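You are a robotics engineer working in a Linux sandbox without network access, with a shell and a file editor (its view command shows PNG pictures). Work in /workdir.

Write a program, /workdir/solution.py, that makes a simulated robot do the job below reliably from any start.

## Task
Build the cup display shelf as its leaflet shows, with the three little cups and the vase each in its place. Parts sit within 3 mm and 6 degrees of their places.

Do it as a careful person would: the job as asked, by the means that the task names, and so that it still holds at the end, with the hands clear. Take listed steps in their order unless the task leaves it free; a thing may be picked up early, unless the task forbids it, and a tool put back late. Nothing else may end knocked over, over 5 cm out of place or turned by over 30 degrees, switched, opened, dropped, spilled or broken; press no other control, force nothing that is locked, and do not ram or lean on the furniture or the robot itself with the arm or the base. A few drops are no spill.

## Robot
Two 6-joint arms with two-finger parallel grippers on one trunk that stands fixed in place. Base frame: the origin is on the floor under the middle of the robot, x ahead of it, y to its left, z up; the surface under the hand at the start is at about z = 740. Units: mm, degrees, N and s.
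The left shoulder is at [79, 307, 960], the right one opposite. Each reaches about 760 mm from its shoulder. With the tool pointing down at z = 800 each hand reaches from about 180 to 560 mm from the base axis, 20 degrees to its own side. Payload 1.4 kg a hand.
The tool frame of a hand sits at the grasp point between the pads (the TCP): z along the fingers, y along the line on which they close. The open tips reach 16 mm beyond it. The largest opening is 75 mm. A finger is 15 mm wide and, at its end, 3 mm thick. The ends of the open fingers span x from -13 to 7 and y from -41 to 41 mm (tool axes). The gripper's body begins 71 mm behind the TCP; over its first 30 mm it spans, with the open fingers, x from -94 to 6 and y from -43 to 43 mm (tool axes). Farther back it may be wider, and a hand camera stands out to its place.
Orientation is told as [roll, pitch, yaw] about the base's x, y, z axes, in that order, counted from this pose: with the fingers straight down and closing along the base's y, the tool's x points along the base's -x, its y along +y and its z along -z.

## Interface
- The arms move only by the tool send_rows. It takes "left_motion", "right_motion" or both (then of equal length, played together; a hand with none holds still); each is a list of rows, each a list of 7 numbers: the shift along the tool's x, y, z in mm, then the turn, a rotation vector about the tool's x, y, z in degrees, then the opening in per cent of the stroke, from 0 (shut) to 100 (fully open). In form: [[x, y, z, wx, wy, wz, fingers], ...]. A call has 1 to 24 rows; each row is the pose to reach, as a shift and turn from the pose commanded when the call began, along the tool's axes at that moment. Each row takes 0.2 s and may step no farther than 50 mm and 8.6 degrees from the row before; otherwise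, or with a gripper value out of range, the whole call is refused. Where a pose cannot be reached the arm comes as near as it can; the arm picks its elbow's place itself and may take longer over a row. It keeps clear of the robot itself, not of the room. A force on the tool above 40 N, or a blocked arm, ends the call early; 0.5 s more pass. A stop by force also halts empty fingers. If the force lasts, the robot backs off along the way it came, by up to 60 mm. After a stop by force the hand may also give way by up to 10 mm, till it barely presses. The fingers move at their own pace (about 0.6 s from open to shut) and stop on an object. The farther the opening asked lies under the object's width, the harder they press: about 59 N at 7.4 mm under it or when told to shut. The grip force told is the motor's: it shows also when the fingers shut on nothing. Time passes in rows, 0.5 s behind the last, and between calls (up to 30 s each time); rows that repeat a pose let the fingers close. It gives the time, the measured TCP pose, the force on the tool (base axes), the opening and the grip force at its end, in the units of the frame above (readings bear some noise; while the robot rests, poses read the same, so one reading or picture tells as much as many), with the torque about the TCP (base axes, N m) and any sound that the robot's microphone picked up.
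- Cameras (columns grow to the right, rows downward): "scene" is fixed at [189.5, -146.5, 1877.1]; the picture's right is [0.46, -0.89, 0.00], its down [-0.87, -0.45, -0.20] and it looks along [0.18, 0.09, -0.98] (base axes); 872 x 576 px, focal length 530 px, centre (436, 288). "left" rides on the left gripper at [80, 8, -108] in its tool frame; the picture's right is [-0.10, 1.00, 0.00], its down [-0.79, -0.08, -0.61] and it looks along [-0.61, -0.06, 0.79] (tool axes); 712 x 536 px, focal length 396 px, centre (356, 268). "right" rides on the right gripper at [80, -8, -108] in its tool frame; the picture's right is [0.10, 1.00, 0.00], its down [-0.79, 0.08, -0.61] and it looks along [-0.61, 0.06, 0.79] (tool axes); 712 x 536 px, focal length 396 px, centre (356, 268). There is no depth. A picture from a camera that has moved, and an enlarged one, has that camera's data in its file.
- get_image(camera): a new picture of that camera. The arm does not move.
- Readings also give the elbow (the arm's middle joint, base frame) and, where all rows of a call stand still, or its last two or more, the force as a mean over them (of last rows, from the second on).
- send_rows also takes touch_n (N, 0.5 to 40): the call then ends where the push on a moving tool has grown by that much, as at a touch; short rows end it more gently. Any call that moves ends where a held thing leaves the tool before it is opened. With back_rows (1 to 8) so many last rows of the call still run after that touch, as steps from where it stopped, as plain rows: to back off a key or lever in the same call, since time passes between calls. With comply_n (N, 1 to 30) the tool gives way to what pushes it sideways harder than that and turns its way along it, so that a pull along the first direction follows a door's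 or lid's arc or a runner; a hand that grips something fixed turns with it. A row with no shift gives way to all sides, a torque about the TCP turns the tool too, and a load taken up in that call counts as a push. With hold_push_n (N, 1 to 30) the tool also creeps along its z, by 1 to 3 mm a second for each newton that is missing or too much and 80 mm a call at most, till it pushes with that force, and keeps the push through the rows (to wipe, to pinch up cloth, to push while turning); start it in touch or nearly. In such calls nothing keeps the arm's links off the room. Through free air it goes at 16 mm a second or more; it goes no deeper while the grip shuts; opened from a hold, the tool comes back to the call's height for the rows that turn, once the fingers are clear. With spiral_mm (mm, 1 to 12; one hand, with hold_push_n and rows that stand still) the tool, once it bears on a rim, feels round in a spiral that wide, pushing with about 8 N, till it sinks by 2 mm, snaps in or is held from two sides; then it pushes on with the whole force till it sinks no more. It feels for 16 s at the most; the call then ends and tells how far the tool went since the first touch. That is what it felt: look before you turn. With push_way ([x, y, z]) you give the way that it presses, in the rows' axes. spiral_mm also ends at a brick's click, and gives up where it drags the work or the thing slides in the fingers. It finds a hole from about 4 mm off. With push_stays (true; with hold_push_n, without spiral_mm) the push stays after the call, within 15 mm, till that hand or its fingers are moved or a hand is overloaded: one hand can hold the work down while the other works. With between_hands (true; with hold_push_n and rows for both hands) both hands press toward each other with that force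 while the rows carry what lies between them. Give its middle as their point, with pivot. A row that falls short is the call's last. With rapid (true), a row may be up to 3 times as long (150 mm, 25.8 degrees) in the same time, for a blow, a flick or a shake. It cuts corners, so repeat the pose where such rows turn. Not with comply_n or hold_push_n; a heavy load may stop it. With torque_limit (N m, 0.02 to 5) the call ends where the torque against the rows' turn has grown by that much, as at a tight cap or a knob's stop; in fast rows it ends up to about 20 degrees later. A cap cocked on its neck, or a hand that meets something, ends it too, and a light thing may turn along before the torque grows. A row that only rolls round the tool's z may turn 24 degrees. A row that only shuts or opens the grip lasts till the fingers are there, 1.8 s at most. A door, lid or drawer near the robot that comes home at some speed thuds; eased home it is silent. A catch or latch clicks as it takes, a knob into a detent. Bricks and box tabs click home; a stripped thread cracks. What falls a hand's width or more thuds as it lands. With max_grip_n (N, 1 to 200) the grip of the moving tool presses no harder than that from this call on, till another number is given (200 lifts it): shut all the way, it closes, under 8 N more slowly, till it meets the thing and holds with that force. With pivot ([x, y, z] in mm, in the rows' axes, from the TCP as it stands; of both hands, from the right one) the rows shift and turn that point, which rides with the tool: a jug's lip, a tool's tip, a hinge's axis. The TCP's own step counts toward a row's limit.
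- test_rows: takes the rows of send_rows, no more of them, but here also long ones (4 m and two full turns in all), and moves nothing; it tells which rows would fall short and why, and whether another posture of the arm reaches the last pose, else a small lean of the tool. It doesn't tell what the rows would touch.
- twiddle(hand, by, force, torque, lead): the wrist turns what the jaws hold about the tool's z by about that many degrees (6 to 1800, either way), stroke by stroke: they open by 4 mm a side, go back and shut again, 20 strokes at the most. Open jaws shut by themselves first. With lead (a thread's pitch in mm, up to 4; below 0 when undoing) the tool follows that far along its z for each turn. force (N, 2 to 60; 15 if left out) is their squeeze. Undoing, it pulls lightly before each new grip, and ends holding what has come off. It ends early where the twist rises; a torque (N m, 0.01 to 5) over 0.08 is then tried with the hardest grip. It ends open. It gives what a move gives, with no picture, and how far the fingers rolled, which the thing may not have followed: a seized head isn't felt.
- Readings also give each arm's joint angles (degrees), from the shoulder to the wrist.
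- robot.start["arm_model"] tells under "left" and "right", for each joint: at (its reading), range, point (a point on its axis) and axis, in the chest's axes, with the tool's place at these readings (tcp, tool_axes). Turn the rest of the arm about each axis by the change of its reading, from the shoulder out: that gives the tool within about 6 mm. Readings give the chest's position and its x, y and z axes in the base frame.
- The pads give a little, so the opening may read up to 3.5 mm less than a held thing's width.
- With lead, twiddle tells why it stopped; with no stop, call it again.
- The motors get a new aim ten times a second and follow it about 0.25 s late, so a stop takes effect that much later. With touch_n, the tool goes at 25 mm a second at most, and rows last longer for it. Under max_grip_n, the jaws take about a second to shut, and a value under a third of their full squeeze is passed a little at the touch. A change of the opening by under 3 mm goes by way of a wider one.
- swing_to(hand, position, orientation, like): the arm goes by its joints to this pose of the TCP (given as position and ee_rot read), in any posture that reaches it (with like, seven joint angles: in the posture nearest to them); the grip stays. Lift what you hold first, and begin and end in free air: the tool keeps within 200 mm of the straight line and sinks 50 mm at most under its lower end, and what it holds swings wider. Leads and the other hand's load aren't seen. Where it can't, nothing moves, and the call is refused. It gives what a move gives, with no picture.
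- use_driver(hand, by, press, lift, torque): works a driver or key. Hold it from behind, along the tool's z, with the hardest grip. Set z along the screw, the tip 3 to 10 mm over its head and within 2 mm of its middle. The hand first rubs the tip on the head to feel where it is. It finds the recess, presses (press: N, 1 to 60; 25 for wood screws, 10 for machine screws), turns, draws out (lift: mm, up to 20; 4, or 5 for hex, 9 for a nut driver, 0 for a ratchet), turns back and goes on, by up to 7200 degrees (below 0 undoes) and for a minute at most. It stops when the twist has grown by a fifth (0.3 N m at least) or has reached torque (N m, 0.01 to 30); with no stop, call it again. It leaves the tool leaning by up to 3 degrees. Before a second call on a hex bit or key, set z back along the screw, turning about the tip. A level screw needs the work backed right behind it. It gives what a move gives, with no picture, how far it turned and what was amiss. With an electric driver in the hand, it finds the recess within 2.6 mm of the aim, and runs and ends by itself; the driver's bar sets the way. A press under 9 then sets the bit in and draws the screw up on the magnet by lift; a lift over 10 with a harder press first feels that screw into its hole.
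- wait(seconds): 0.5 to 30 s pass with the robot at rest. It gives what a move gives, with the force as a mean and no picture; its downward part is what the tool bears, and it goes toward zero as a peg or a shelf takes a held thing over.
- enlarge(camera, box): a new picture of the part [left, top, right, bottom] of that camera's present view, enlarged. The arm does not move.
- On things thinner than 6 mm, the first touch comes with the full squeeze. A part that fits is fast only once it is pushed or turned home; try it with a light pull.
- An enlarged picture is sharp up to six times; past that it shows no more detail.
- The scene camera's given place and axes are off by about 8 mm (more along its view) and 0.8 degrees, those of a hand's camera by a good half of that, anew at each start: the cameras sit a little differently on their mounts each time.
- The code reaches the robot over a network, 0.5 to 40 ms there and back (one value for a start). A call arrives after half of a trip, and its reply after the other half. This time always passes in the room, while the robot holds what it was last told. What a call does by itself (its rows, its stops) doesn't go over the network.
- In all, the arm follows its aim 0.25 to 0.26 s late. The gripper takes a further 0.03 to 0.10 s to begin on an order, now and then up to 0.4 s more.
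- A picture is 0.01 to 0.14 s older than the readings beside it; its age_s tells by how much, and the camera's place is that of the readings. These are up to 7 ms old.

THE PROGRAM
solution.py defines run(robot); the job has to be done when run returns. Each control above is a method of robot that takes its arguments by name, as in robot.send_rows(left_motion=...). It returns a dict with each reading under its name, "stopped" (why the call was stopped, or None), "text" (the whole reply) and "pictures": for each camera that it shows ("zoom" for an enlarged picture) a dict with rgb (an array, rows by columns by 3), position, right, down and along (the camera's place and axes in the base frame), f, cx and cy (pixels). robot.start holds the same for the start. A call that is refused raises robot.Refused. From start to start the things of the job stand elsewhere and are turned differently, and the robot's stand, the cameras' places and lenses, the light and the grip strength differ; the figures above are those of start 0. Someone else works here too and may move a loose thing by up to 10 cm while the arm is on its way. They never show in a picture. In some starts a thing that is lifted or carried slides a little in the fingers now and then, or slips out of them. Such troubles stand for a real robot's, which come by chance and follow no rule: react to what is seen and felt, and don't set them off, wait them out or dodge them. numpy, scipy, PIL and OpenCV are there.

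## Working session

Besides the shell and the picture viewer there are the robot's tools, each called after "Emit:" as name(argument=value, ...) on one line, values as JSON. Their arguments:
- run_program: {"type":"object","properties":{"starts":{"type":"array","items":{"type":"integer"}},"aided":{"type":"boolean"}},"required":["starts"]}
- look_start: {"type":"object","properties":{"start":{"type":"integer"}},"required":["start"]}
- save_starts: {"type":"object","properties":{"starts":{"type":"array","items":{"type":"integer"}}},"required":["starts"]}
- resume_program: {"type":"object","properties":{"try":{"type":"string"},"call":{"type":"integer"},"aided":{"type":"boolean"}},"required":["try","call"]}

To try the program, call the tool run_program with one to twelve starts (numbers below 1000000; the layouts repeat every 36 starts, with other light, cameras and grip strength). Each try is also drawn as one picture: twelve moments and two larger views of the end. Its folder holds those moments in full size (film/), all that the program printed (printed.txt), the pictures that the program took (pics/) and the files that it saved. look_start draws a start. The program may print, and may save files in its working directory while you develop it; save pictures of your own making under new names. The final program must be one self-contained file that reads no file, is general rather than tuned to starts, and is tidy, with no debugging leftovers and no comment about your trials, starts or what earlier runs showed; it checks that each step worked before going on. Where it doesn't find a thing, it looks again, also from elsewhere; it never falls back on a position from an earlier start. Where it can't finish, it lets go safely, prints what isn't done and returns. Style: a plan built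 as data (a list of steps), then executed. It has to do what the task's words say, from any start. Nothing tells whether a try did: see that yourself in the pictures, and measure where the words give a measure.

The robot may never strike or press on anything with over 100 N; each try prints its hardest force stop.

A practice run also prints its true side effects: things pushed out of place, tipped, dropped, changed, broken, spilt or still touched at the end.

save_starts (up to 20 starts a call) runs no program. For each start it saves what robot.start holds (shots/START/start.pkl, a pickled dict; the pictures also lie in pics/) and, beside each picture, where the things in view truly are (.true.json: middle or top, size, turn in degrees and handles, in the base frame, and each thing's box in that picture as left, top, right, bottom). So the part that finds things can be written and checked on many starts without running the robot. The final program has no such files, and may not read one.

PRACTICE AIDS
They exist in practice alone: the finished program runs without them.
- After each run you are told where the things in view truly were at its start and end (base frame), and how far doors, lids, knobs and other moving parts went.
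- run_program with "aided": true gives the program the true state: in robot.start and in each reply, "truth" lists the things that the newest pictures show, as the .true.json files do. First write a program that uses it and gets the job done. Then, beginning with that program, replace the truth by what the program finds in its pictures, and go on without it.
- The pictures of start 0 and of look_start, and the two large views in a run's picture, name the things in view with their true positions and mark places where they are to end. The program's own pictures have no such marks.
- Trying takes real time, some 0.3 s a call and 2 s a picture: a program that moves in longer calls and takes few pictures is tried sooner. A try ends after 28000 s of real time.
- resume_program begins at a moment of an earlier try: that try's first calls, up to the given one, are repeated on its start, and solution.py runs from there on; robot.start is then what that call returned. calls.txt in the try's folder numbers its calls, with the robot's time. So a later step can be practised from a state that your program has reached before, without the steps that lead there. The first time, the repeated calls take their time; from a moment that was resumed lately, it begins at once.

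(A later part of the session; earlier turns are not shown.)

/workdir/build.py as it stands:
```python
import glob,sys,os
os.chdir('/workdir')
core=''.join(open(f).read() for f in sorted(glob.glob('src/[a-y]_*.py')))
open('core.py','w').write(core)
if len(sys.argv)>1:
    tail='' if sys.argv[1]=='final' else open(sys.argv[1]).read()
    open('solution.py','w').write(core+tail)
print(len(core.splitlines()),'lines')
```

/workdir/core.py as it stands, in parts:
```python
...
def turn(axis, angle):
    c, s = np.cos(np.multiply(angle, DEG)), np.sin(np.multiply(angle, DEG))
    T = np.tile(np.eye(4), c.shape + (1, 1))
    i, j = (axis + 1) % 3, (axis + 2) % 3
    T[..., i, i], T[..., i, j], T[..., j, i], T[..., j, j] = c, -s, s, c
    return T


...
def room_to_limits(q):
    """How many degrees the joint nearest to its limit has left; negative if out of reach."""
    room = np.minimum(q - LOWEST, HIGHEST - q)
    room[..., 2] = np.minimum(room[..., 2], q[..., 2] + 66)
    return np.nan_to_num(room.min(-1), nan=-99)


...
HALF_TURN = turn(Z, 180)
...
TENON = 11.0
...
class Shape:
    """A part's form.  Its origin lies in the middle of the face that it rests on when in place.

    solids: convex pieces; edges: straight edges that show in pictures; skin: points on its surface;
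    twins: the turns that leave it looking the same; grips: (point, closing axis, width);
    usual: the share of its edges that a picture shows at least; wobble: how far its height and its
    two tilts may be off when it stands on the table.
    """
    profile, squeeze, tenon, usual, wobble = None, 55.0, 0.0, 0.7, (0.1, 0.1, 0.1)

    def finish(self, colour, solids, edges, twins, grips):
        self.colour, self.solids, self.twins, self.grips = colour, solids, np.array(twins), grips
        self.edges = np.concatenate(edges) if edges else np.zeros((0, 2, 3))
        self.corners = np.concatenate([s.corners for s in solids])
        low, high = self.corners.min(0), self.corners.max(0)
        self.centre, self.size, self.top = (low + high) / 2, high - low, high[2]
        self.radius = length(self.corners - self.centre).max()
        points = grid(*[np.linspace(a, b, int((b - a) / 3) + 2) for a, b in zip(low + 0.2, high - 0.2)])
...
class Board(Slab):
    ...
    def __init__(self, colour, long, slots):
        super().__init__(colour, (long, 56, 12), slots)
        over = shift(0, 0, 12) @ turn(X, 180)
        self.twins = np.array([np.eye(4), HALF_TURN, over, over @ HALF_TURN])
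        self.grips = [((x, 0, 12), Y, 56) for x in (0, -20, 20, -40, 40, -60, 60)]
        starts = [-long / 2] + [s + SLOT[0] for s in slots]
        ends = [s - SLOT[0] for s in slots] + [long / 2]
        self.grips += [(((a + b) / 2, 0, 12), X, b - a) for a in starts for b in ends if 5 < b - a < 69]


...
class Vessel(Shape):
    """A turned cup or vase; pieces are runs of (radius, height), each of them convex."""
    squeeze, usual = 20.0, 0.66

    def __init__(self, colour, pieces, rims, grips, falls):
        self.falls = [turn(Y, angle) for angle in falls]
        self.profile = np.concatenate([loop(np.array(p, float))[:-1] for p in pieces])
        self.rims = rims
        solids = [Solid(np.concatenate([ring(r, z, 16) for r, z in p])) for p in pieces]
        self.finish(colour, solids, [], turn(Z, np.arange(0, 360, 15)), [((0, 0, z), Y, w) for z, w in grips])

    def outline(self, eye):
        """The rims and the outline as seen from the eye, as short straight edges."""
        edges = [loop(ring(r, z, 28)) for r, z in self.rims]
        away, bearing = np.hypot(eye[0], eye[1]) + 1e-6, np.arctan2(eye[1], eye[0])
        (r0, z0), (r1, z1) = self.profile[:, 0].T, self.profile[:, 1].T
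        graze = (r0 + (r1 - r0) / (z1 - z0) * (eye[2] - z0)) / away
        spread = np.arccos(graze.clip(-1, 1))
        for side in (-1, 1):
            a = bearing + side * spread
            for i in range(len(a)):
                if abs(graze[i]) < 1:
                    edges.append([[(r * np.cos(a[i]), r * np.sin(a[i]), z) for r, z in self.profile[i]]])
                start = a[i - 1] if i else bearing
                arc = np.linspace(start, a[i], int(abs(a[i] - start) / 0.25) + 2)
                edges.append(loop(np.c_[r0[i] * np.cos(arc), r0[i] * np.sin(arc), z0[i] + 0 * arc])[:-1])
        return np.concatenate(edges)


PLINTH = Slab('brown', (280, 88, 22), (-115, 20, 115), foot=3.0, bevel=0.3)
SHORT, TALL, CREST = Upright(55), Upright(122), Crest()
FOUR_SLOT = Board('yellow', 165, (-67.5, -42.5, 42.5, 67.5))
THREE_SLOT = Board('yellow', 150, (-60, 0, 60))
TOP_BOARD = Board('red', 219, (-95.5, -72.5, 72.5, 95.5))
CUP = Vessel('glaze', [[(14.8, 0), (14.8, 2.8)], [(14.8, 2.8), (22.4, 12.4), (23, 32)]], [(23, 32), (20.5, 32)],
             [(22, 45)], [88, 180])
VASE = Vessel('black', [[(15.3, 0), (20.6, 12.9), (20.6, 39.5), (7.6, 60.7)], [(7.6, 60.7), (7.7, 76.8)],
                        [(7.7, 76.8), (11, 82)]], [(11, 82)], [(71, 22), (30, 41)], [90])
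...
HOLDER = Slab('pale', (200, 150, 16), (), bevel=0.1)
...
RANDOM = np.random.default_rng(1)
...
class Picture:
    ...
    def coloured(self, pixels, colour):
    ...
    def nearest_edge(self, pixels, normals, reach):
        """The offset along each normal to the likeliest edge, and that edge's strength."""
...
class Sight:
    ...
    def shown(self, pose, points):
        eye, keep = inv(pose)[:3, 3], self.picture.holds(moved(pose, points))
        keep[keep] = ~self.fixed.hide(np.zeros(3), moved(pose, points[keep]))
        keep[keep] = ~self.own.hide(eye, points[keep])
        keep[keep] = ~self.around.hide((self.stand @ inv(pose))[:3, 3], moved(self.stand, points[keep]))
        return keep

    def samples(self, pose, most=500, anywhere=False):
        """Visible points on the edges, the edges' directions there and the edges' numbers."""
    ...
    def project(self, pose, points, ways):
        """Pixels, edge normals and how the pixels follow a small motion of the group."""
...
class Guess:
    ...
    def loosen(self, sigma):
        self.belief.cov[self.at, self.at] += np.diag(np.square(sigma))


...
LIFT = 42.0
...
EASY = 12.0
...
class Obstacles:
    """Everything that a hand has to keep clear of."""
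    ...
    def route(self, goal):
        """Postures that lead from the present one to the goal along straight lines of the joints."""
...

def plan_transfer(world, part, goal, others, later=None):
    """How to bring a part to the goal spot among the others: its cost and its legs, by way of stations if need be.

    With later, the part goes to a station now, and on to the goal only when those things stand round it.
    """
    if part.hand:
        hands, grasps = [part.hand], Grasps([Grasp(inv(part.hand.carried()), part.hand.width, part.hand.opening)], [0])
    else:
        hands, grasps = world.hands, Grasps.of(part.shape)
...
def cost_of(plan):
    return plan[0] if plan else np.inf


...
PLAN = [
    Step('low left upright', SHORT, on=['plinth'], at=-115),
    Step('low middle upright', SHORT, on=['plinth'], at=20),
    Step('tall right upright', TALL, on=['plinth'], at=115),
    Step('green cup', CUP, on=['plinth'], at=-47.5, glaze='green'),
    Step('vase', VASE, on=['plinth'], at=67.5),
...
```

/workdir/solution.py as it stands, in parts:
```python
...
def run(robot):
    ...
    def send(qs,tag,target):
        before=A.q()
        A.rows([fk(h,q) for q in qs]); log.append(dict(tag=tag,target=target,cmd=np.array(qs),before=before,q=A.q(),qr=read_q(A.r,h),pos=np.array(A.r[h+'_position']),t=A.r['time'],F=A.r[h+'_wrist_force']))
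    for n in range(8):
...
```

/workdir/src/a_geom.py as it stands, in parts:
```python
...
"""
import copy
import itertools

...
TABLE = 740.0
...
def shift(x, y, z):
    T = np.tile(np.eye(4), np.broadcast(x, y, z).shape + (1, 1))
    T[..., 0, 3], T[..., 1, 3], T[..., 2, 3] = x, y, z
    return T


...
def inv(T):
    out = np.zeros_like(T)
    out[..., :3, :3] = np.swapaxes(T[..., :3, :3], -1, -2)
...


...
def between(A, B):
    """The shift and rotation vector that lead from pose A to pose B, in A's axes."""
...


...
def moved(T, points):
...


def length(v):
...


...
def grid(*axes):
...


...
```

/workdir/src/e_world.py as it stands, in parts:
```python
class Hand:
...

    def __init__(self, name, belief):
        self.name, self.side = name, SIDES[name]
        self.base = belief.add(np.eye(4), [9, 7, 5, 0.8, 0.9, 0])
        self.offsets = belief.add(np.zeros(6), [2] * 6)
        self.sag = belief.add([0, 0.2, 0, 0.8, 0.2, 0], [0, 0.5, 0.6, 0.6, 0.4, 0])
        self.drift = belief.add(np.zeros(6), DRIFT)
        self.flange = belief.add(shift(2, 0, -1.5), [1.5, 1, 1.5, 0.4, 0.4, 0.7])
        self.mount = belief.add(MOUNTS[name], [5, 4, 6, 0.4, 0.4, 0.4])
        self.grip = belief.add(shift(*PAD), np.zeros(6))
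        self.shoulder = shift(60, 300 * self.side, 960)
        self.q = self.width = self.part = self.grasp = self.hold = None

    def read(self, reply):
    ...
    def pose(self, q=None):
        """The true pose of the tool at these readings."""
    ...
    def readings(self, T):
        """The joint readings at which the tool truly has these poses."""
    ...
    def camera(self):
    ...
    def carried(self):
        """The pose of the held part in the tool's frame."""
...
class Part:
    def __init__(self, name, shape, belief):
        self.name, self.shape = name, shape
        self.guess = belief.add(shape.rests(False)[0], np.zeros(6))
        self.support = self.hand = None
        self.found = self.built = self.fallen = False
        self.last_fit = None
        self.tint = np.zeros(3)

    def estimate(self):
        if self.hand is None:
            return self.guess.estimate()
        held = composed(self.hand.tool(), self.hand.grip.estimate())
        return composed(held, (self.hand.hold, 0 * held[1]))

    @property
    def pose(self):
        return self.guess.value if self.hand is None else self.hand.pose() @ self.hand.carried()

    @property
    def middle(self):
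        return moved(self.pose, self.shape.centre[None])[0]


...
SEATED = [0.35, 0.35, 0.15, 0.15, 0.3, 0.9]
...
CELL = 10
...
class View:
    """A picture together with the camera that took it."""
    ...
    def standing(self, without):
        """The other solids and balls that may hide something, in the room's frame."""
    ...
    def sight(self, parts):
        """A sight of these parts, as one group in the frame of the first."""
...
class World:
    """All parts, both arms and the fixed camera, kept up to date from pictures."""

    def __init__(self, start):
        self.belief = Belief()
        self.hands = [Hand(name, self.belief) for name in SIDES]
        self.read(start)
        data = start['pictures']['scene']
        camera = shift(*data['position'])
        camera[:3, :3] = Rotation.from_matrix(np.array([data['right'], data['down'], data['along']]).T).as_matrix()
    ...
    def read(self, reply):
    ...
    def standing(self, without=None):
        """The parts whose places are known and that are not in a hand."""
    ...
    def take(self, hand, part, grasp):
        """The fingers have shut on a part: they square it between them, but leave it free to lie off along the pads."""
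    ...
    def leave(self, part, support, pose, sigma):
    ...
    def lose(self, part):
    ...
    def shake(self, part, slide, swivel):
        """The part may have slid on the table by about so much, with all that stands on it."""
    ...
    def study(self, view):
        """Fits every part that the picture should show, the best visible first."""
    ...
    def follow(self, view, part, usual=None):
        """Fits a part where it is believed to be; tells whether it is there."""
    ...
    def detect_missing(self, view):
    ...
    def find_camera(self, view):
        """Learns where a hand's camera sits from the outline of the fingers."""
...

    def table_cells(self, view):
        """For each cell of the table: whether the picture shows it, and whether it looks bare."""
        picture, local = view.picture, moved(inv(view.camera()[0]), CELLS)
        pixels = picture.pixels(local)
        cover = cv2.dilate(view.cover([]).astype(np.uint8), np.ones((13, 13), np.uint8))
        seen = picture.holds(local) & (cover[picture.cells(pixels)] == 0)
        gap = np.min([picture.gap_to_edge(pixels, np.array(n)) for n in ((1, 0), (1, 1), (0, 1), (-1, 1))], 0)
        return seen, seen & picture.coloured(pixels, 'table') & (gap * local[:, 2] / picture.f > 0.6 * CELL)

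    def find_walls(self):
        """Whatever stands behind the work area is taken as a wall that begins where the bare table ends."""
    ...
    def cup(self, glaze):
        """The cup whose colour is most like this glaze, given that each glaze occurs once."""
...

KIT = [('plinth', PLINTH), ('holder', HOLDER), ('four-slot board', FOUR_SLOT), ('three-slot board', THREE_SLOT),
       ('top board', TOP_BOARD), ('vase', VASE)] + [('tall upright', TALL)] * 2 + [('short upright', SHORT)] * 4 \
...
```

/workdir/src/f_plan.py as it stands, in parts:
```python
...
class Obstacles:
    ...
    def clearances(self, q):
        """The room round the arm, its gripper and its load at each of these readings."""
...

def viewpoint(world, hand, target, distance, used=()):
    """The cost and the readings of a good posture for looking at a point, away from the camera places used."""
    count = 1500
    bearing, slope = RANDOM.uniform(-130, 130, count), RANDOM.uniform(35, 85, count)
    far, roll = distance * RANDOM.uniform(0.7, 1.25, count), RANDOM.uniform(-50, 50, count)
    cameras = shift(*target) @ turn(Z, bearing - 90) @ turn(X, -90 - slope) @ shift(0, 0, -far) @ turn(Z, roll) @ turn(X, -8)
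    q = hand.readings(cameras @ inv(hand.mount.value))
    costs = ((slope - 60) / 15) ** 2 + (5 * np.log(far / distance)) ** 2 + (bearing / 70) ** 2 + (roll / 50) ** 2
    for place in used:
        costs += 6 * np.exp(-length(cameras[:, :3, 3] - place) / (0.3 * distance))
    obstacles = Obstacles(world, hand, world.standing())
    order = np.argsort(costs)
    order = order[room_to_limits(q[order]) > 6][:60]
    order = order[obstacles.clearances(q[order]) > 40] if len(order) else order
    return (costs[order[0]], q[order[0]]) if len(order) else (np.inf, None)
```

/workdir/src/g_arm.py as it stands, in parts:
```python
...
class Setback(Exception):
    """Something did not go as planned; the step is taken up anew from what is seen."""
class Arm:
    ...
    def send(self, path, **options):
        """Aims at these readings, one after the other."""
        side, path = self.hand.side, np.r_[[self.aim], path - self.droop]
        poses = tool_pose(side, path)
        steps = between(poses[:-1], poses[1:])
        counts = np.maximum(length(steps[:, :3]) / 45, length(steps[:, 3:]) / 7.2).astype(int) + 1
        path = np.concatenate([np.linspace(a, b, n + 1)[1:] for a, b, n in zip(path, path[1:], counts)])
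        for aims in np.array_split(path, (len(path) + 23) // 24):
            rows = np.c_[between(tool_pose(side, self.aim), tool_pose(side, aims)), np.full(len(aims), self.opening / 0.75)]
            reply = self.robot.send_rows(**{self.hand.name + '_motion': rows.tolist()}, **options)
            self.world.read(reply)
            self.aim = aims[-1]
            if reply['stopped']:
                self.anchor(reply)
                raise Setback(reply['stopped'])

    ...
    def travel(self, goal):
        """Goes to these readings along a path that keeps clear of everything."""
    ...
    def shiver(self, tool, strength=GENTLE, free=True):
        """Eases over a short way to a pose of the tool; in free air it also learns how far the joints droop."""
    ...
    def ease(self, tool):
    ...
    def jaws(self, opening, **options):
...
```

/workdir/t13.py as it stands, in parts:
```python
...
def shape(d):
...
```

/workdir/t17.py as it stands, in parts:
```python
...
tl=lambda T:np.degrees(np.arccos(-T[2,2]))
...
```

```bash
cd /workdir; cat >> src/h_job.py <<'E'

SURVEY = [(330, 400), (560, 380), (560, 90), (330, 90)]
PARKED = np.array([60.0, -10, 10, -15, 0, 0])
FEELING = [(0, 0), (0, 0), (1.3, 0), (-1.3, 0), (0, 1.3), (0, -1.3)]
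TRIES = 9


class Imagined:
    """A part where it will be."""

    def __init__(self, shape, pose):
        self.shape, self.pose = shape, pose


class Builder:
    def __init__(self, robot):
        self.robot, self.world = robot, World(robot.start)
        self.arms = {hand: Arm(robot, self.world, hand) for hand in self.world.hands}
        self.placed = {'plinth': self.world.plinth}

    # ------------------------------------------------------------ looking

    def look(self, hand=None):
        world, name = self.world, hand.name if hand else 'scene'
        view = View(world, self.robot.get_image(camera=name)['pictures'][name], hand)
        if hand and hand.width > 70 and world.floor > TABLE:
            world.find_camera(view)
        world.study(view)
        world.detect_missing(view)
        world.map_table(view)
        return view

    def look_at(self, target, distance, used, hands=None):
        """Looks at a point with a free hand, from a place that differs from the ones used."""
        hands = hands or [hand for hand in self.world.hands if not hand.part]
        (_, q), hand = min(((viewpoint(self.world, hand, target, distance, used), hand) for hand in hands),
                           key=lambda choice: choice[0][0] + 2 * self.parked(choice[1]))
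        if q is not None:
            used.append((hand.pose(q) @ hand.mount.value)[:3, 3])
            with contextlib.suppress(Setback):
                self.go(hand, q, 75)
                self.look(hand)

    def survey(self):
        world, used = self.world, []
        for hand in world.hands:
            self.park(hand)
        self.look()
        for hand in world.hands:
            for x, y in SURVEY:
                self.look_at((x, y * hand.side, TABLE), 420, used, [hand])
        if any(part.found for part in world.parts):
            world.find_walls()
        self.search(world.parts)

    def search(self, parts, near=None):
        """Looks round a place and then over the whole table, till these parts are found."""
        used = []
        targets = [((*near[:2], TABLE), far) for far in (330, 260, 400)] if near is not None else []
        targets += [((x, y, TABLE), far) for far in (300, 380) for y in (-450, -270, -90, 90, 270, 450) for x in (320, 540)]
        for target, far in targets:
            if not all(part.found for part in parts):
                self.look_at(target, far, used)

    def sighted(self, part):
        """Whether a part shows where it is believed to be, if need be from other sides."""
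        used = []
        for far in (230, 280, 200):
            if part.found and not part.shown():
                self.look_at(part.middle, far, used)
        return part.shown()

    # ------------------------------------------------------------ moving

    def parked(self, hand):
        return np.abs(hand.q - PARKED * (hand.side, 1, 1, 1, 1, 1)).max() < 5

    def park(self, hand):
        if not self.parked(hand):
            self.arms[hand].travel(PARKED * (hand.side, 1, 1, 1, 1, 1))

    def go(self, hand, q, opening=None):
        """Takes a hand through free air, once the other has made way."""
        for other in self.world.hands:
            if other is not hand:
                self.park(other)
        if opening:
            self.arms[hand].opening = opening
        self.arms[hand].travel(q)

    def pick(self, part, hand, grasp):
        world, arm, planned = self.world, self.arms[hand], part.pose

        def tool(back):
            return part.pose @ grasp.pose @ shift(0, 0, -back)

        self.go(hand, arm.readings(tool(grasp.depth + HOVER)), grasp.opening)
        arm.shiver(tool(grasp.depth + HOVER), BRISK)
        for back in (grasp.depth, 0):
            self.look(hand)
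            if not part.shown():
                arm.slide(hand.pose() @ shift(0, 0, -HOVER * (back == 0)))
                if not self.sighted(part):
                    world.lose(part)
                raise Setback('it does not show where it was')
            change = between(planned, part.pose)
            if length(change[:3]) > 12 or length(change[3:]) > 8:
                arm.slide(hand.pose() @ shift(0, 0, -HOVER * (back == 0)))
                raise Setback('it lies elsewhere')
            arm.ease(tool(back))
        for _ in range(2):
            if length(between(tool(0), hand.pose())[:3]) > 1.6:
                arm.shiver(tool(0), free=False)
        arm.jaws(0, max_grip_n=part.shape.squeeze)
        if not -4.5 < hand.width - grasp.width < 2.5:
            width = hand.width
            self.back_off(hand, grasp)
            world.shake(part.support or part, 4, 4)
            raise Setback(f'the fingers shut at {width:.0f} mm')
        world.take(hand, part, grasp)
        start = hand.pose()
        if part.shape.tenon:
            arm.shiver(shift(0, 0, 8) @ start, free=False)
        arm.slide(shift(0, 0, LIFT) @ start)
        self.inspect(hand)

    def back_off(self, hand, grasp):
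        """Opens the fingers and draws them off a part."""
        arm, start = self.arms[hand], hand.pose()
        arm.jaws(grasp.opening, max_grip_n=200)
        arm.shiver(start @ shift(0, 0, -8), free=False)
        arm.slide(start @ shift(0, 0, -grasp.depth - HOVER))

    def inspect(self, hand):
        """Sees how the part lies in the fingers, in which it may have slid."""
        part = hand.part
        if hand.width < 0.5 * hand.grasp.width:
            self.world.lose(part)
            raise Setback('it has slipped out')
        hand.grip.loosen([0.25, 0.05, 0.25, 0.1, 0.5, 0.1])
        view = self.look(hand)
        for slide in (1, 3):
            if not part.shown():
                hand.grip.loosen(np.array([2.5, 0.3, 2.5, 0.6, 5, 0.6]) * slide)
                self.world.follow(view, part, part.shape.usual - 0.1)

    def put(self, part, spot, goal):
        """Sets the held part down at a spot; goal() tells that spot's pose as it is known at the time."""
        world, hand = self.world, part.hand
        arm, twin = self.arms[hand], np.eye(4) if spot.twin is None else spot.twin

        def tool(up, aside=(0, 0)):
            return shift(0, 0, up) @ goal() @ shift(*aside, 0) @ twin @ inv(hand.carried())

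        def miss(up=0.0):
            """How far the part's feet lie off to the side at most, and how far too high on average."""
            off = moved(part.pose @ inv(twin), part.shape.feet) - moved(goal(), part.shape.feet)
            return length(off[:, :2]).max(), off[:, 2].mean() - up

        self.go(hand, arm.readings(tool(LIFT)))
        arm.shiver(tool(LIFT), BRISK)
        self.inspect(hand)
        above = spot.entry + 3.5
        for aside in FEELING:
            for _ in range(4):
                arm.ease(tool(above))
                self.inspect(hand)
                side, high = miss(above)
                if side < 1.0 and abs(high) < 2 or not spot.support and side < 4:
                    break
            if not spot.entry:
                break
            arm.shiver(tool(spot.entry - 5.5, aside), free=False)
            world.shake(spot.support, 0.4, 0.2)
            if miss()[1] < spot.entry - 2.5:
                break
        else:
            arm.slide(tool(LIFT))
            raise Setback('it does not go in')
        for depth in (2, 4, 7):
            arm.shiver(tool(-depth), free=False)
            if spot.support:
                world.shake(spot.support, 0.4, 0.2)
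            self.inspect(hand)
            if 1.0 - depth < miss()[1] < 1.2:
                break
        if miss()[1] > 3:
            arm.shiver(shift(0, 0, 10) @ hand.pose(), free=False)
            arm.slide(tool(LIFT))
            raise Setback('it does not go home')
        if spot.entry:
            world.leave(part, spot.support, goal(), SEATED)
        else:
            turned = part.shape.profile is not None and goal()[2, 2] > 0.9
            level = shift(*(part.pose @ inv(twin) - goal())[:2, 3], 0) @ goal()
            world.leave(part, spot.support, level, [1, 1, 0.1, 0.1, 0.1, 0] if turned else [1, 1, 0.5, 0.7, 0.7, 1.5])
        self.back_off(hand, hand.grasp)
        self.look(hand)

    # ------------------------------------------------------------ the steps

    def candidates(self, step):
        if step.glaze:
            return [self.world.cup(step.glaze)]
        parts = [p for p in self.world.parts if p.shape is step.shape and not p.built]
        return [p for p in parts if p.hand] or parts

    def transfer(self, part, leg, goal=None):
        """Carries out one leg of a plan."""
        hand, grasp, _, spot = leg
        local = inv(spot.support.pose) @ spot.pose if spot.support else spot.pose
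        if not part.hand:
            self.pick(part, hand, grasp)
        self.put(part, spot, goal or (lambda: spot.support.pose @ local if spot.support else local))

    def think_ahead(self):
        """Plays the steps through in the mind, and fetches now whatever the growing shelf would shut in."""
        world = self.world
        placed, later = dict(self.placed), world.standing()
        for step in PLAN:
            goal = step.goal(placed)
            parts = [p for p in self.candidates(step) if p in later]
            if parts:
                plans = {p: plan_transfer(world, p, goal, [t for t in later if t is not p]) for p in parts}
                part = min(parts, key=lambda p: cost_of(plans[p]))
                later.remove(part)
                for _ in range(4):
                    early = cost_of(plans[part]) > EASY and plan_transfer(world, part, goal, world.standing(part), later)
                    if cost_of(early) >= cost_of(plans[part]) - 1:
                        break
                    try:
                        self.transfer(part, early[1][0])
                    except Setback as setback:
                        self.recover(step, setback)
                    plans[part] = plan_transfer(world, part, goal, later)
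            placed[step.name] = Imagined(step.shape, goal.pose)
            later.append(placed[step.name])

    def in_place(self, step, part):
        off = between(step.goal(self.placed).pose, part.pose)
        return length(off[:3]) < 2 and length(off[3:5]) < 4 and (abs(off[5]) < 4 or step.shape.profile is not None)

    def recover(self, step, setback):
        print(f'{step.name}: {setback}')
        for hand in self.world.hands:
            if hand.part and hand.width < 0.5 * hand.grasp.width:
                self.world.lose(hand.part)
        for part in self.world.parts:
            if not part.found and part.support is None:
                self.search([part], part.middle)

    def do(self, step):
        """Carries out a step; tells whether its part is seen in its place."""
        world = self.world
        for _ in range(TRIES):
            try:
                goal = step.goal(self.placed)
                plans = {p: plan_transfer(world, p, goal, world.standing(p)) for p in self.candidates(step) if p.found}
                part = min(plans, key=lambda p: cost_of(plans[p]), default=None)
                if not part or not plans[part]:
                    raise Setback('no way to grip it' if part else 'it is not to be seen')
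                for leg in plans[part][1]:
                    final = leg[3].twin is not None
                    self.transfer(part, leg, (lambda: step.goal(self.placed).pose) if final else None)
                    if not self.sighted(part):
                        world.lose(part)
                        raise Setback('it has not stayed where it was put')
                    if final and self.in_place(step, part):
                        part.built, self.placed[step.name] = True, part
                        return True
            except Setback as setback:
                self.recover(step, setback)
        return False

    def finish(self):
        for hand in self.world.hands:
            with contextlib.suppress(Setback):
                self.park(hand)


def run(robot):
    builder = Builder(robot)
    builder.survey()
    builder.think_ahead()
    for step in PLAN:
        if not builder.do(step):
            break
    builder.finish()
    missing = [step.name for step in PLAN if step.name not in builder.placed]
    print('Not done: ' + ', '.join(missing) if missing else 'The shelf is built.')
E
python - <<'E'
s=open('/workdir/src/a_geom.py').read()
s=s.replace("import copy\n","import contextlib\nimport copy\n")
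open('/workdir/src/a_geom.py','w').write(s)
s=open('/workdir/src/e_world.py').read()
s=s.replace('''    @property
    def middle(self):''','''    def shown(self):
        """Whether the last picture showed it where it is believed to be."""
        return self.found and self.last_fit is not None and self.last_fit.good

    @property
    def middle(self):''')
s=s.replace('''    def table_cells(self, view):
        """For each cell of the table: whether the picture shows it, and whether it looks bare."""''','''    def map_table(self, view):
        """Counts for each cell of the table how often it was in view, and how often it looked bare."""''')
s=s.replace('''        return seen, seen & picture.coloured(pixels, 'table') & (gap * local[:, 2] / picture.f > 0.6 * CELL)
''','''        self.seen += seen
        self.bare += seen & picture.coloured(pixels, 'table') & (gap * local[:, 2] / picture.f > 0.6 * CELL)
''')
open('/workdir/src/e_world.py','w').write(s)
s=open('/workdir/src/b_shapes.py').read()
s=s.replace('''    two tilts may be off when it stands on the table.
    """
    profile, squeeze, tenon, usual, wobble = None, 55.0, 0.0, 0.7, (0.1, 0.1, 0.1)
''','''    two tilts may be off when it stands on the table; feet: the points that have to meet its support.
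    """
    profile, squeeze, tenon, usual, wobble = None, 55.0, 0.0, 0.7, (0.1, 0.1, 0.1)
    feet = grid([0], (-13, 13), [-TENON])
''')
s=s.replace('''        self.twins = np.array([np.eye(4), HALF_TURN, over, over @ HALF_TURN])
        self.grips = [((x''','''        self.twins = np.array([np.eye(4), HALF_TURN, over, over @ HALF_TURN])
        self.feet = grid((-0.4 * long, 0.4 * long), [0], [0])
        self.grips = [((x''')
s=s.replace("    squeeze, usual = 20.0, 0.66\n","    squeeze, usual, feet = 20.0, 0.66, np.zeros((1, 3))\n")
open('/workdir/src/b_shapes.py','w').write(s)
E
cat > tail.py <<'E'


# ======== development only
import pickle, time, os, sys, json, io, traceback
_LOG = open('log.txt', 'w', buffering=1); _T0 = time.time(); _S = dict(calls=0, looks=0, time=0.0)
np.set_printoptions(precision=2, suppress=True, linewidth=200)
_SHAPES = dict(PLINTH=PLINTH, HOLDER=HOLDER, SHORT=SHORT, TALL=TALL, CREST=CREST, FOUR_SLOT=FOUR_SLOT, THREE_SLOT=THREE_SLOT, TOP_BOARD=TOP_BOARD, CUP=CUP, VASE=VASE)
_CLASSES = {k: v for k, v in globals().items() if isinstance(v, type) and v.__module__ == __name__}
def log(*a): print('[%4.0f c%d t%.0f]' % (time.time() - _T0, _S['calls'], _S['time']), *a, file=_LOG)
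class _P(pickle.Pickler):
    def persistent_id(self, o):
        if isinstance(o, Shape): return next(k for k, v in _SHAPES.items() if v is o)
        if isinstance(o, type) and _CLASSES.get(o.__name__) is o: return o.__name__
        if isinstance(o, _Robot): return 'ROBOT'
def _dump(o, f):
    with open(f, 'wb') as h: _P(h).dump(o)
def _load(f, robot):
    u = pickle.Unpickler(open(f, 'rb')); u.persistent_load = lambda k: robot if k == 'ROBOT' else globals()[k]; return u.load()
class _Robot:
    def __init__(s, r): s.r = r; s.start = r.start; s.Refused = r.Refused
    def __getattr__(s, n):
        def f(**k):
            _S['calls'] += 1
            try: rep = getattr(s.r, n)(**k)
            except s.Refused as e: log('REFUSED', n, e); raise
            _S['time'] = rep.get('time', _S['time']); _S['last'] = rep
            if n == 'get_image': _S['pic'] = rep['pictures'][k['camera']]
            elif rep.get('stopped') or n != 'send_rows' or len(rep['text'].split('\n')) != _S.setdefault('lines', len(rep['text'].split('\n'))) or 'ound' in rep['text']: log('REPLY', n, rep.get('stopped'), '|'.join(l for l in rep['text'].split('\n') if not l.startswith(('left_', 'right_', 'chest'))))
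            return rep
        return f
def _overlay(view):
    img = view.picture.rgb.copy(); C = view.camera()[0]
    for p in view.world.parts:
        if not p.found or p.last_fit is None: continue
        s = view.sight([p]); T = inv(C) @ p.pose; pts, w, _ = s.samples(T)
        if not len(pts): continue
        uv, n, _ = s.project(T, pts, w); o, st = view.picture.nearest_edge(uv, n, 2.)
        col = (0, 255, 0) if p.last_fit.good else (255, 0, 0)
        for u, a, b in zip(uv, o, st): cv2.circle(img, (int(u[0] * 16), int(u[1] * 16)), 10, col if abs(a) < 1.2 and b > .3 else (255, 0, 255), -1, cv2.LINE_AA, 4)
    return img
def _wrap(cls, name, before=None, after=None):
    f = getattr(cls, name)
    def g(self, *a, **k):
        x = before(self, *a, **k) if before else None
        r = f(self, *a, **k)
        if after: after(self, x, r, *a, **k)
        return r
    setattr(cls, name, g)
def _short(p): return p.name.replace(' upright', '').replace('-slot board', '').replace(' board', '') + str(_S['b'].world.parts.index(p))
def _look0(b, hand=None):
    _S['looks'] += 1; _dump((b.world, hand), 'looks/%03d.pkl' % _S['looks'])
    return {p: (p.found, p.pose) for p in b.world.parts}
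def _look1(b, was, view, hand=None):
    n = _S['looks']; d = dict(_S['pic']); cv2.imwrite('looks/%03d.png' % n, d.pop('rgb')[..., ::-1]); pickle.dump(d, open('looks/%03d.cam' % n, 'wb'))
    cv2.imwrite('looks/%03d.jpg' % n, _overlay(view)[..., ::-1]); out = []
    for p in b.world.parts:
        f = p.last_fit; d = length(was[p][1][:3, 3] - p.pose[:3, 3])
        if was[p][0] != p.found: out.append(('+' if p.found else 'LOST:') + _short(p) + str(p.pose[:3, 3].round().astype(int)))
        elif f is not None and (p.hand or not f.good or d > 3 or p is _S.get('part')): out.append('%s%s(%.2f n%d s%.1f d%.1f)' % ('' if f.good else '!', _short(p), f.match, f.count, f.surprise, d))
    log('look', n, hand.name if hand else 'scene', '%d good' % sum(p.shown() for p in b.world.parts), *out)
_wrap(Builder, 'look', _look0, _look1)
def _moved(tag):
    def after(arm, q0, r, goal, *a, **k):
        h = arm.hand; T = goal if goal.ndim == 2 else h.pose(goal); q = h.readings(T); e = between(T, h.pose())
        log('  ', tag, h.name[0], *a, *k, 'way %.0f' % length(h.pose(q0)[:3, 3] - T[:3, 3]), 'err', (h.pose() - T)[:3, 3].round(1), '%.1fdeg' % length(e[3:]), 'dq', h.q - q, 'F', _S['last'].get(h.name + '_wrist_force'), 'w%.1f' % h.width)
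        print(json.dumps([tag, h.name, list(a), list(k), *[x.round(3).tolist() for x in (q0, q, h.q, arm.aim)], h.part.name if h.part else None]), file=_MOV)
    return after
_MOV = open('moves.txt', 'w', buffering=1)
for _n in ('travel', 'slide', 'shiver'): _wrap(Arm, _n, lambda arm, *a, **k: arm.hand.q.copy(), _moved(_n))
_wrap(Arm, 'jaws', None, lambda arm, x, r, o, **k: log('   jaws', o, 'w%.1f' % arm.hand.width, 'N', _S['last'][arm.hand.name + '_gripper_force']))
def _tr0(b, part, leg, goal=None):
    h, g, a, s = leg; _S['part'] = part; tl = lambda T: np.degrees(np.arccos(-T[2, 2]))
    log('TRANSFER', _short(part), h.name, 'w%.0f depth %.0f tilt %.0f>%.0f' % (g.width, g.depth, tl(a.pose @ g.pose), tl(s.pose @ g.pose)), a.pose[:3, 3].round(), '->', s.pose[:3, 3].round(), 'GOAL' if goal else 'station', 'q', h.readings(a.pose @ g.pose).round(), h.readings(s.pose @ g.pose).round())
_wrap(Builder, 'transfer', _tr0)
_wrap(Builder, 'recover', lambda b, step, e: log('SETBACK', step.name, e))
def _snap(b, tag):
    _dump((b, tag, {k: _S[k] for k in ('calls', 'time')}), 'snap_%d.pkl' % _S['calls']); log('=====', tag, 'snapshot at call', _S['calls'])
_wrap(Builder, 'do', lambda b, step: _snap(b, step.name))
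_wrap(Builder, 'think_ahead', lambda b: _snap(b, 'think'))
def _init1(b, x, r, robot): _S['b'] = b
_wrap(Builder, '__init__', None, _init1)
_run = run
def run(robot):
    os.makedirs('looks', exist_ok=True); robot = _Robot(robot); cfg = json.load(open('/workdir/dev.json'))
    try:
        if cfg.get('resume'):
            b, tag, st = _load(cfg['resume'], robot); _S.update(st); _S['b'] = b
            if tag == 'think': b.think_ahead()
            for step in PLAN:
                if step.name not in b.placed and not b.do(step) or step.name == cfg.get('until'): break
            b.finish()
        elif cfg.get('survey'):
            b = Builder(robot); b.search = lambda *a: None; b.survey(); _snap(b, 'think')
            print('missing', [p.name for p in b.world.parts if not p.found])
        else: _run(robot)
    except Exception:
        log(traceback.format_exc()); raise
    finally:
        b = _S['b']; _snap(b, 'end')
        for p in b.world.parts: log('end', _short(p), p.found, p.built, p.middle.round(1), (inv(b.world.plinth.pose) @ p.pose)[:3, 3].round(1) if p.built else '')
E
echo '{"survey":1}' > dev.json; python build.py tail.py; export OMP_NUM_THREADS=1; python t17.py 2 16
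python - <<'E'
from core import *
import pickle,time
w=World(pickle.load(open('shots/0/start.pkl','rb'))); used=[]
for h in w.hands: 
    print(Obstacles(w,h,[]).route(PARKED*(h.side,1,1,1,1,1))); h.q=PARKED*(h.side,1,1,1,1,1)
h=w.hands[0]
for x,y in SURVEY:
    t=time.time(); c,q=viewpoint(w,h,(x,y,TABLE),420,used); C=h.pose(q)@h.mount.value; used.append(C[:3,3]); r=Obstacles(w,h,[]).route(q); h.q=q; print(round(c,1),q.round(),C[:3,3].round(),C[:3,2].round(2),h.pose()[:3,3].round(),len(r),time.time()-t)
E
```

```text
1893 lines
2 45s tallrig 9[l w12 60>60] | four-sl 9[l w34 35>35] | three-s none EARLY 17[r w47 25>25][r w56 10>10][ 410. -340.](7s) | top 9[l w12 10>10][r w12 30>30](8s) | rightcr 13[l w12 20>20][r w12 20>20](8s)
16 15s tallrig 9[l w12 70>70] | four-sl none EARLY 18[l w9 30>30][l w56 20>20][398. 410.](6s) | topboar 8[r w8 25>25]
[array([ 60., -10.,  10., -15.,   0.,   0.])]
[array([-60., -10.,  10., -15.,   0.,   0.])]
0.5 [ 98. -20.  56. -11. -50.  49.] [ 152.  378. 1110.] [ 0.31  0.11 -0.94] [197. 392. 984.] 1 0.013753890991210938
1.2 [ 43.  29.  -2. -29. -53.  89.] [ 421.  475. 1122.] [ 0.25 -0.12 -0.96] [457. 456. 994.] 1 0.014133453369140625
0.8 [-65.  30.  -2. -32.  63. -91.] [ 332.  -22. 1135.] [ 0.37  0.19 -0.91] [ 384.    5. 1014.] 2 0.06557869911193848
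3.0 [-105.  -56.   51.  -13.   52. -105.] [ 153.  191. 1186.] [ 0.25 -0.15 -0.96] [ 188.  170. 1057.] 2 0.46343159675598145
```

```bash
cd /workdir; python - <<'E'
s=open('src/f_plan.py').read()
s=s.replace("@ turn(Z, roll) @ turn(X, -8)","@ turn(Z, roll) @ turn(X, -4)")
s=s.replace("costs = ((slope - 60) / 15) ** 2 + (5 * np.log(far / distance)) ** 2 + (bearing / 70) ** 2 + (roll / 50) ** 2",
"costs = ((slope - 58) / 15) ** 2 + (5 * np.log(far / distance)) ** 2 + (bearing / 90) ** 2\n    costs += np.nan_to_num((q[:, [0, 4, 5]] / (45, 40, 90)) ** 2).sum(1)")
s=s.replace("count = 1500","count = 3000")
open('src/f_plan.py','w').write(s)
E
python build.py tail.py; export OMP_NUM_THREADS=1
python - <<'E'
from core import *
import pickle,time
w=World(pickle.load(open('shots/0/start.pkl','rb'))); used=[]
for h in w.hands: h.q=PARKED*(h.side,1,1,1,1,1)
for h in w.hands:
  for x,y in SURVEY:
    t=time.time(); c,q=viewpoint(w,h,(x,y*h.side,TABLE),420,used); C=h.pose(q)@h.mount.value; used.append(C[:3,3]); r=Obstacles(w,h,[]).route(q); h.q=q; print(round(c,1),q.round(),C[:3,3].round(),C[:3,2].round(2),h.pose()[:3,3].round(),len(r),time.time()-t)
  h.q=PARKED*(h.side,1,1,1,1,1)
E
```

```text
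1894 lines
3.1 [-43. -22.  51. -15.  50. -43.] [ 182.  327. 1121.] [ 0.34  0.11 -0.93] [228. 344. 996.] 1 0.020558834075927734
4.2 [-17.  13.  16. -52.  46. -97.] [ 434.  321. 1135.] [ 0.27  0.08 -0.96] [ 472.  334. 1006.] 1 0.020301103591918945
5.4 [-49.  41. -24. -21.  50. -75.] [ 431.   61. 1125.] [ 0.27  0.02 -0.96] [470.  66. 996.] 2 0.044595956802368164
6.6 [ 15. -70.  66. -25. -54. 109.] [ 133.  198. 1136.] [ 0.41 -0.17 -0.89] [ 190.  172. 1016.] 1 0.024170875549316406
3.6 [ 32. -17.  46. -22. -48.  55.] [ 219. -335. 1121.] [ 0.26 -0.1  -0.96] [ 256. -351.  992.] 1 0.019800186157226562
4.8 [ 20.  18.   3. -32. -49.  78.] [ 419. -302. 1158.] [ 0.3  -0.11 -0.95] [ 461. -320. 1031.] 1 0.020097732543945312
7.4 [  -1.   17.   14.  -55.   47. -104.] [ 431. -181. 1125.] [ 0.31  0.15 -0.94] [ 472. -158.  999.] 2 0.07257962226867676
8.4 [-30. -57.  63. -17.  60. -96.] [ 158. -228. 1144.] [ 0.35  0.24 -0.91] [ 206. -192. 1023.] 1 0.02194833755493164
```

```bash
cd /workdir; python - <<'E'
s=open('src/f_plan.py').read()
a=s.index('def viewpoint')
s=s[:a]+'''def viewpoint(world, hand, target, distance, used=()):
    """The cost and the readings of a good posture for looking at a point, away from the camera places used."""
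    bearing, slope, far, roll, up, aside = RANDOM.normal((0, 56, 0, 0, -2, 0), (60, 14, 0.2, 30, 10, 10), (6000, 6)).T
    cameras = shift(*target) @ turn(Z, bearing - 90) @ turn(X, -90 - slope) @ shift(0, 0, -distance * np.exp(far))
    cameras = cameras @ turn(Z, roll) @ turn(X, up) @ turn(Y, aside)
    q = hand.readings(cameras @ inv(hand.mount.value))
    costs = ((slope - 56) / 15) ** 2 + (5 * far) ** 2 + ((up + 4) / 10) ** 2 + (aside / 12) ** 2 + (bearing / 90) ** 2
    costs += np.nan_to_num((q[:, [0, 4, 5]] / (45, 35, 80)) ** 2).sum(1)
    for place in used:
        costs += 6 * np.exp(-length(cameras[:, :3, 3] - place) / (0.3 * distance))
    obstacles = Obstacles(world, hand, world.standing())
    order = np.argsort(costs)
    for batch in np.array_split(order[room_to_limits(q[order]) > 5], 25):
        for i in batch[obstacles.clearances(q[batch]) > 35] if len(batch) else ():
            return costs[i], q[i]
    return np.inf, None
'''
open('src/f_plan.py','w').write(s)
E
python build.py tail.py; export OMP_NUM_THREADS=1
python - <<'E'
from core import *
import pickle,time
w=World(pickle.load(open('shots/0/start.pkl','rb'))); used=[]
for h in w.hands: h.q=PARKED*(h.side,1,1,1,1,1)
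for h in w.hands:
  for x,y in SURVEY:
    t=time.time(); c,q=viewpoint(w,h,(x,y*h.side,TABLE),420,used); C=h.pose(q)@h.mount.value; used.append(C[:3,3]); r=Obstacles(w,h,[]).route(q); h.q=q; print(round(c,1),q.round(),C[:3,3].round(),C[:3,2].round(2),h.pose()[:3,3].round(),len(r),time.time()-t)
  h.q=PARKED*(h.side,1,1,1,1,1)
E
```

```text
1894 lines
4.0 [-27.   8.  19. -11.  40. -23.] [ 247.  292. 1115.] [ 0.39  0.11 -0.91] [299. 311. 992.] 1 0.03212118148803711
4.9 [-13.  17.  -2. -30.  34. -75.] [ 420.  354. 1153.] [ 0.34 -0.15 -0.93] [ 466.  337. 1028.] 1 0.026196718215942383
4.7 [-15. -14.  49. -83. -25.  82.] [ 245.  110. 1055.] [ 0.83 -0.   -0.56] [356. 106. 978.] 2 0.05714917182922363
8.5 [ 16. -37.  55. -23. -56.  72.] [ 157.  211. 1138.] [ 0.39 -0.24 -0.89] [ 210.  176. 1019.] 1 0.027018308639526367
3.1 [ 23. -37.  57. -28. -42.  63.] [ 171. -387. 1099.] [ 0.38  0.04 -0.92] [ 222. -384.  975.] 1 0.026899337768554688
4.3 [-23.  24.  -4. -30.  32. -82.] [ 446. -320. 1109.] [ 0.24 -0.2  -0.95] [ 480. -344.  981.] 1 0.02812957763671875
6.8 [  6.  16.  -4. -25.  41. -89.] [ 386. -131. 1184.] [ 0.27  0.09 -0.96] [ 421. -115. 1055.] 1 0.024225234985351562
6.5 [-17. -15.  45. -11.  51. -33.] [ 149. -241. 1119.] [ 0.41  0.33 -0.85] [ 202. -194. 1005.] 1 0.027521371841430664
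```

```bash
cd /workdir; python - <<'E'
s=open('src/f_plan.py').read()
s=s.replace("RANDOM.normal((0, 56, 0, 0, -2, 0), (60, 14, 0.2, 30, 10, 10), (6000, 6)).T","RANDOM.normal((0, 60, 0, 180, -10, 0), (60, 14, 0.2, 40, 9, 9), (6000, 6)).T")
s=s.replace("((slope - 56) / 15) ** 2 + (5 * far) ** 2 + ((up + 4) / 10) ** 2","((slope - 60) / 15) ** 2 + (5 * far) ** 2 + ((up + 9) / 9) ** 2")
open('src/f_plan.py','w').write(s)
E
python build.py tail.py; export OMP_NUM_THREADS=1
python - <<'E'
from core import *
import pickle,time
w=World(pickle.load(open('shots/0/start.pkl','rb'))); used=[]
for h in w.hands: h.q=PARKED*(h.side,1,1,1,1,1)
for h in w.hands:
  for x,y in SURVEY:
    t=time.time(); c,q=viewpoint(w,h,(x,y*h.side,TABLE),420,used); C=h.pose(q)@h.mount.value; used.append(C[:3,3]); r=Obstacles(w,h,[]).route(q); h.q=q; print(round(c,1),q.round(),C[:3,3].round(),C[:3,2].round(2),h.pose()[:3,3].round(),len(r),time.time()-t)
  h.q=PARKED*(h.side,1,1,1,1,1)
E
```

```text
1894 lines
0.3 [ 19. -21.  29. -14.   2.  -9.] [ 115.  349. 1090.] [ 0.68  0.1  -0.73] [204. 363. 990.] 1 0.06577110290527344
1.3 [  6.  21. -10. -21.   9. -28.] [ 333.  403. 1082.] [ 0.67 -0.14 -0.73] [421. 386. 981.] 1 0.06999444961547852
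1.9 [-23.  28. -23. -16.  -6.  31.] [ 316.  120. 1086.] [ 0.7  -0.12 -0.7 ] [409. 103. 989.] 1 0.06785893440246582
4.0 [-39. -18.  21. -13.  -5.  62.] [ 102.  123. 1125.] [ 0.65  0.05 -0.76] [ 186.  129. 1020.] 1 0.06194424629211426
0.7 [ -3. -14.  30. -18. -14.   8.] [ 147. -343. 1080.] [ 0.62 -0.08 -0.78] [ 228. -355.  973.] 1 0.059845924377441406
1.7 [ -8.  21. -12. -18.  -7.  39.] [ 335. -432. 1096.] [ 0.6   0.25 -0.76] [ 414. -401.  991.] 1 0.06219601631164551
3.4 [ 11.  29. -23. -14.  13.  -7.] [ 342. -223. 1082.] [ 0.67  0.3  -0.68] [ 429. -183.  988.] 1 0.06269240379333496
5.0 [ 17. -27.  39. -22.  21. -41.] [ 100. -191. 1088.] [ 0.62  0.14 -0.77] [ 181. -171.  983.] 1 0.07401847839355469
```

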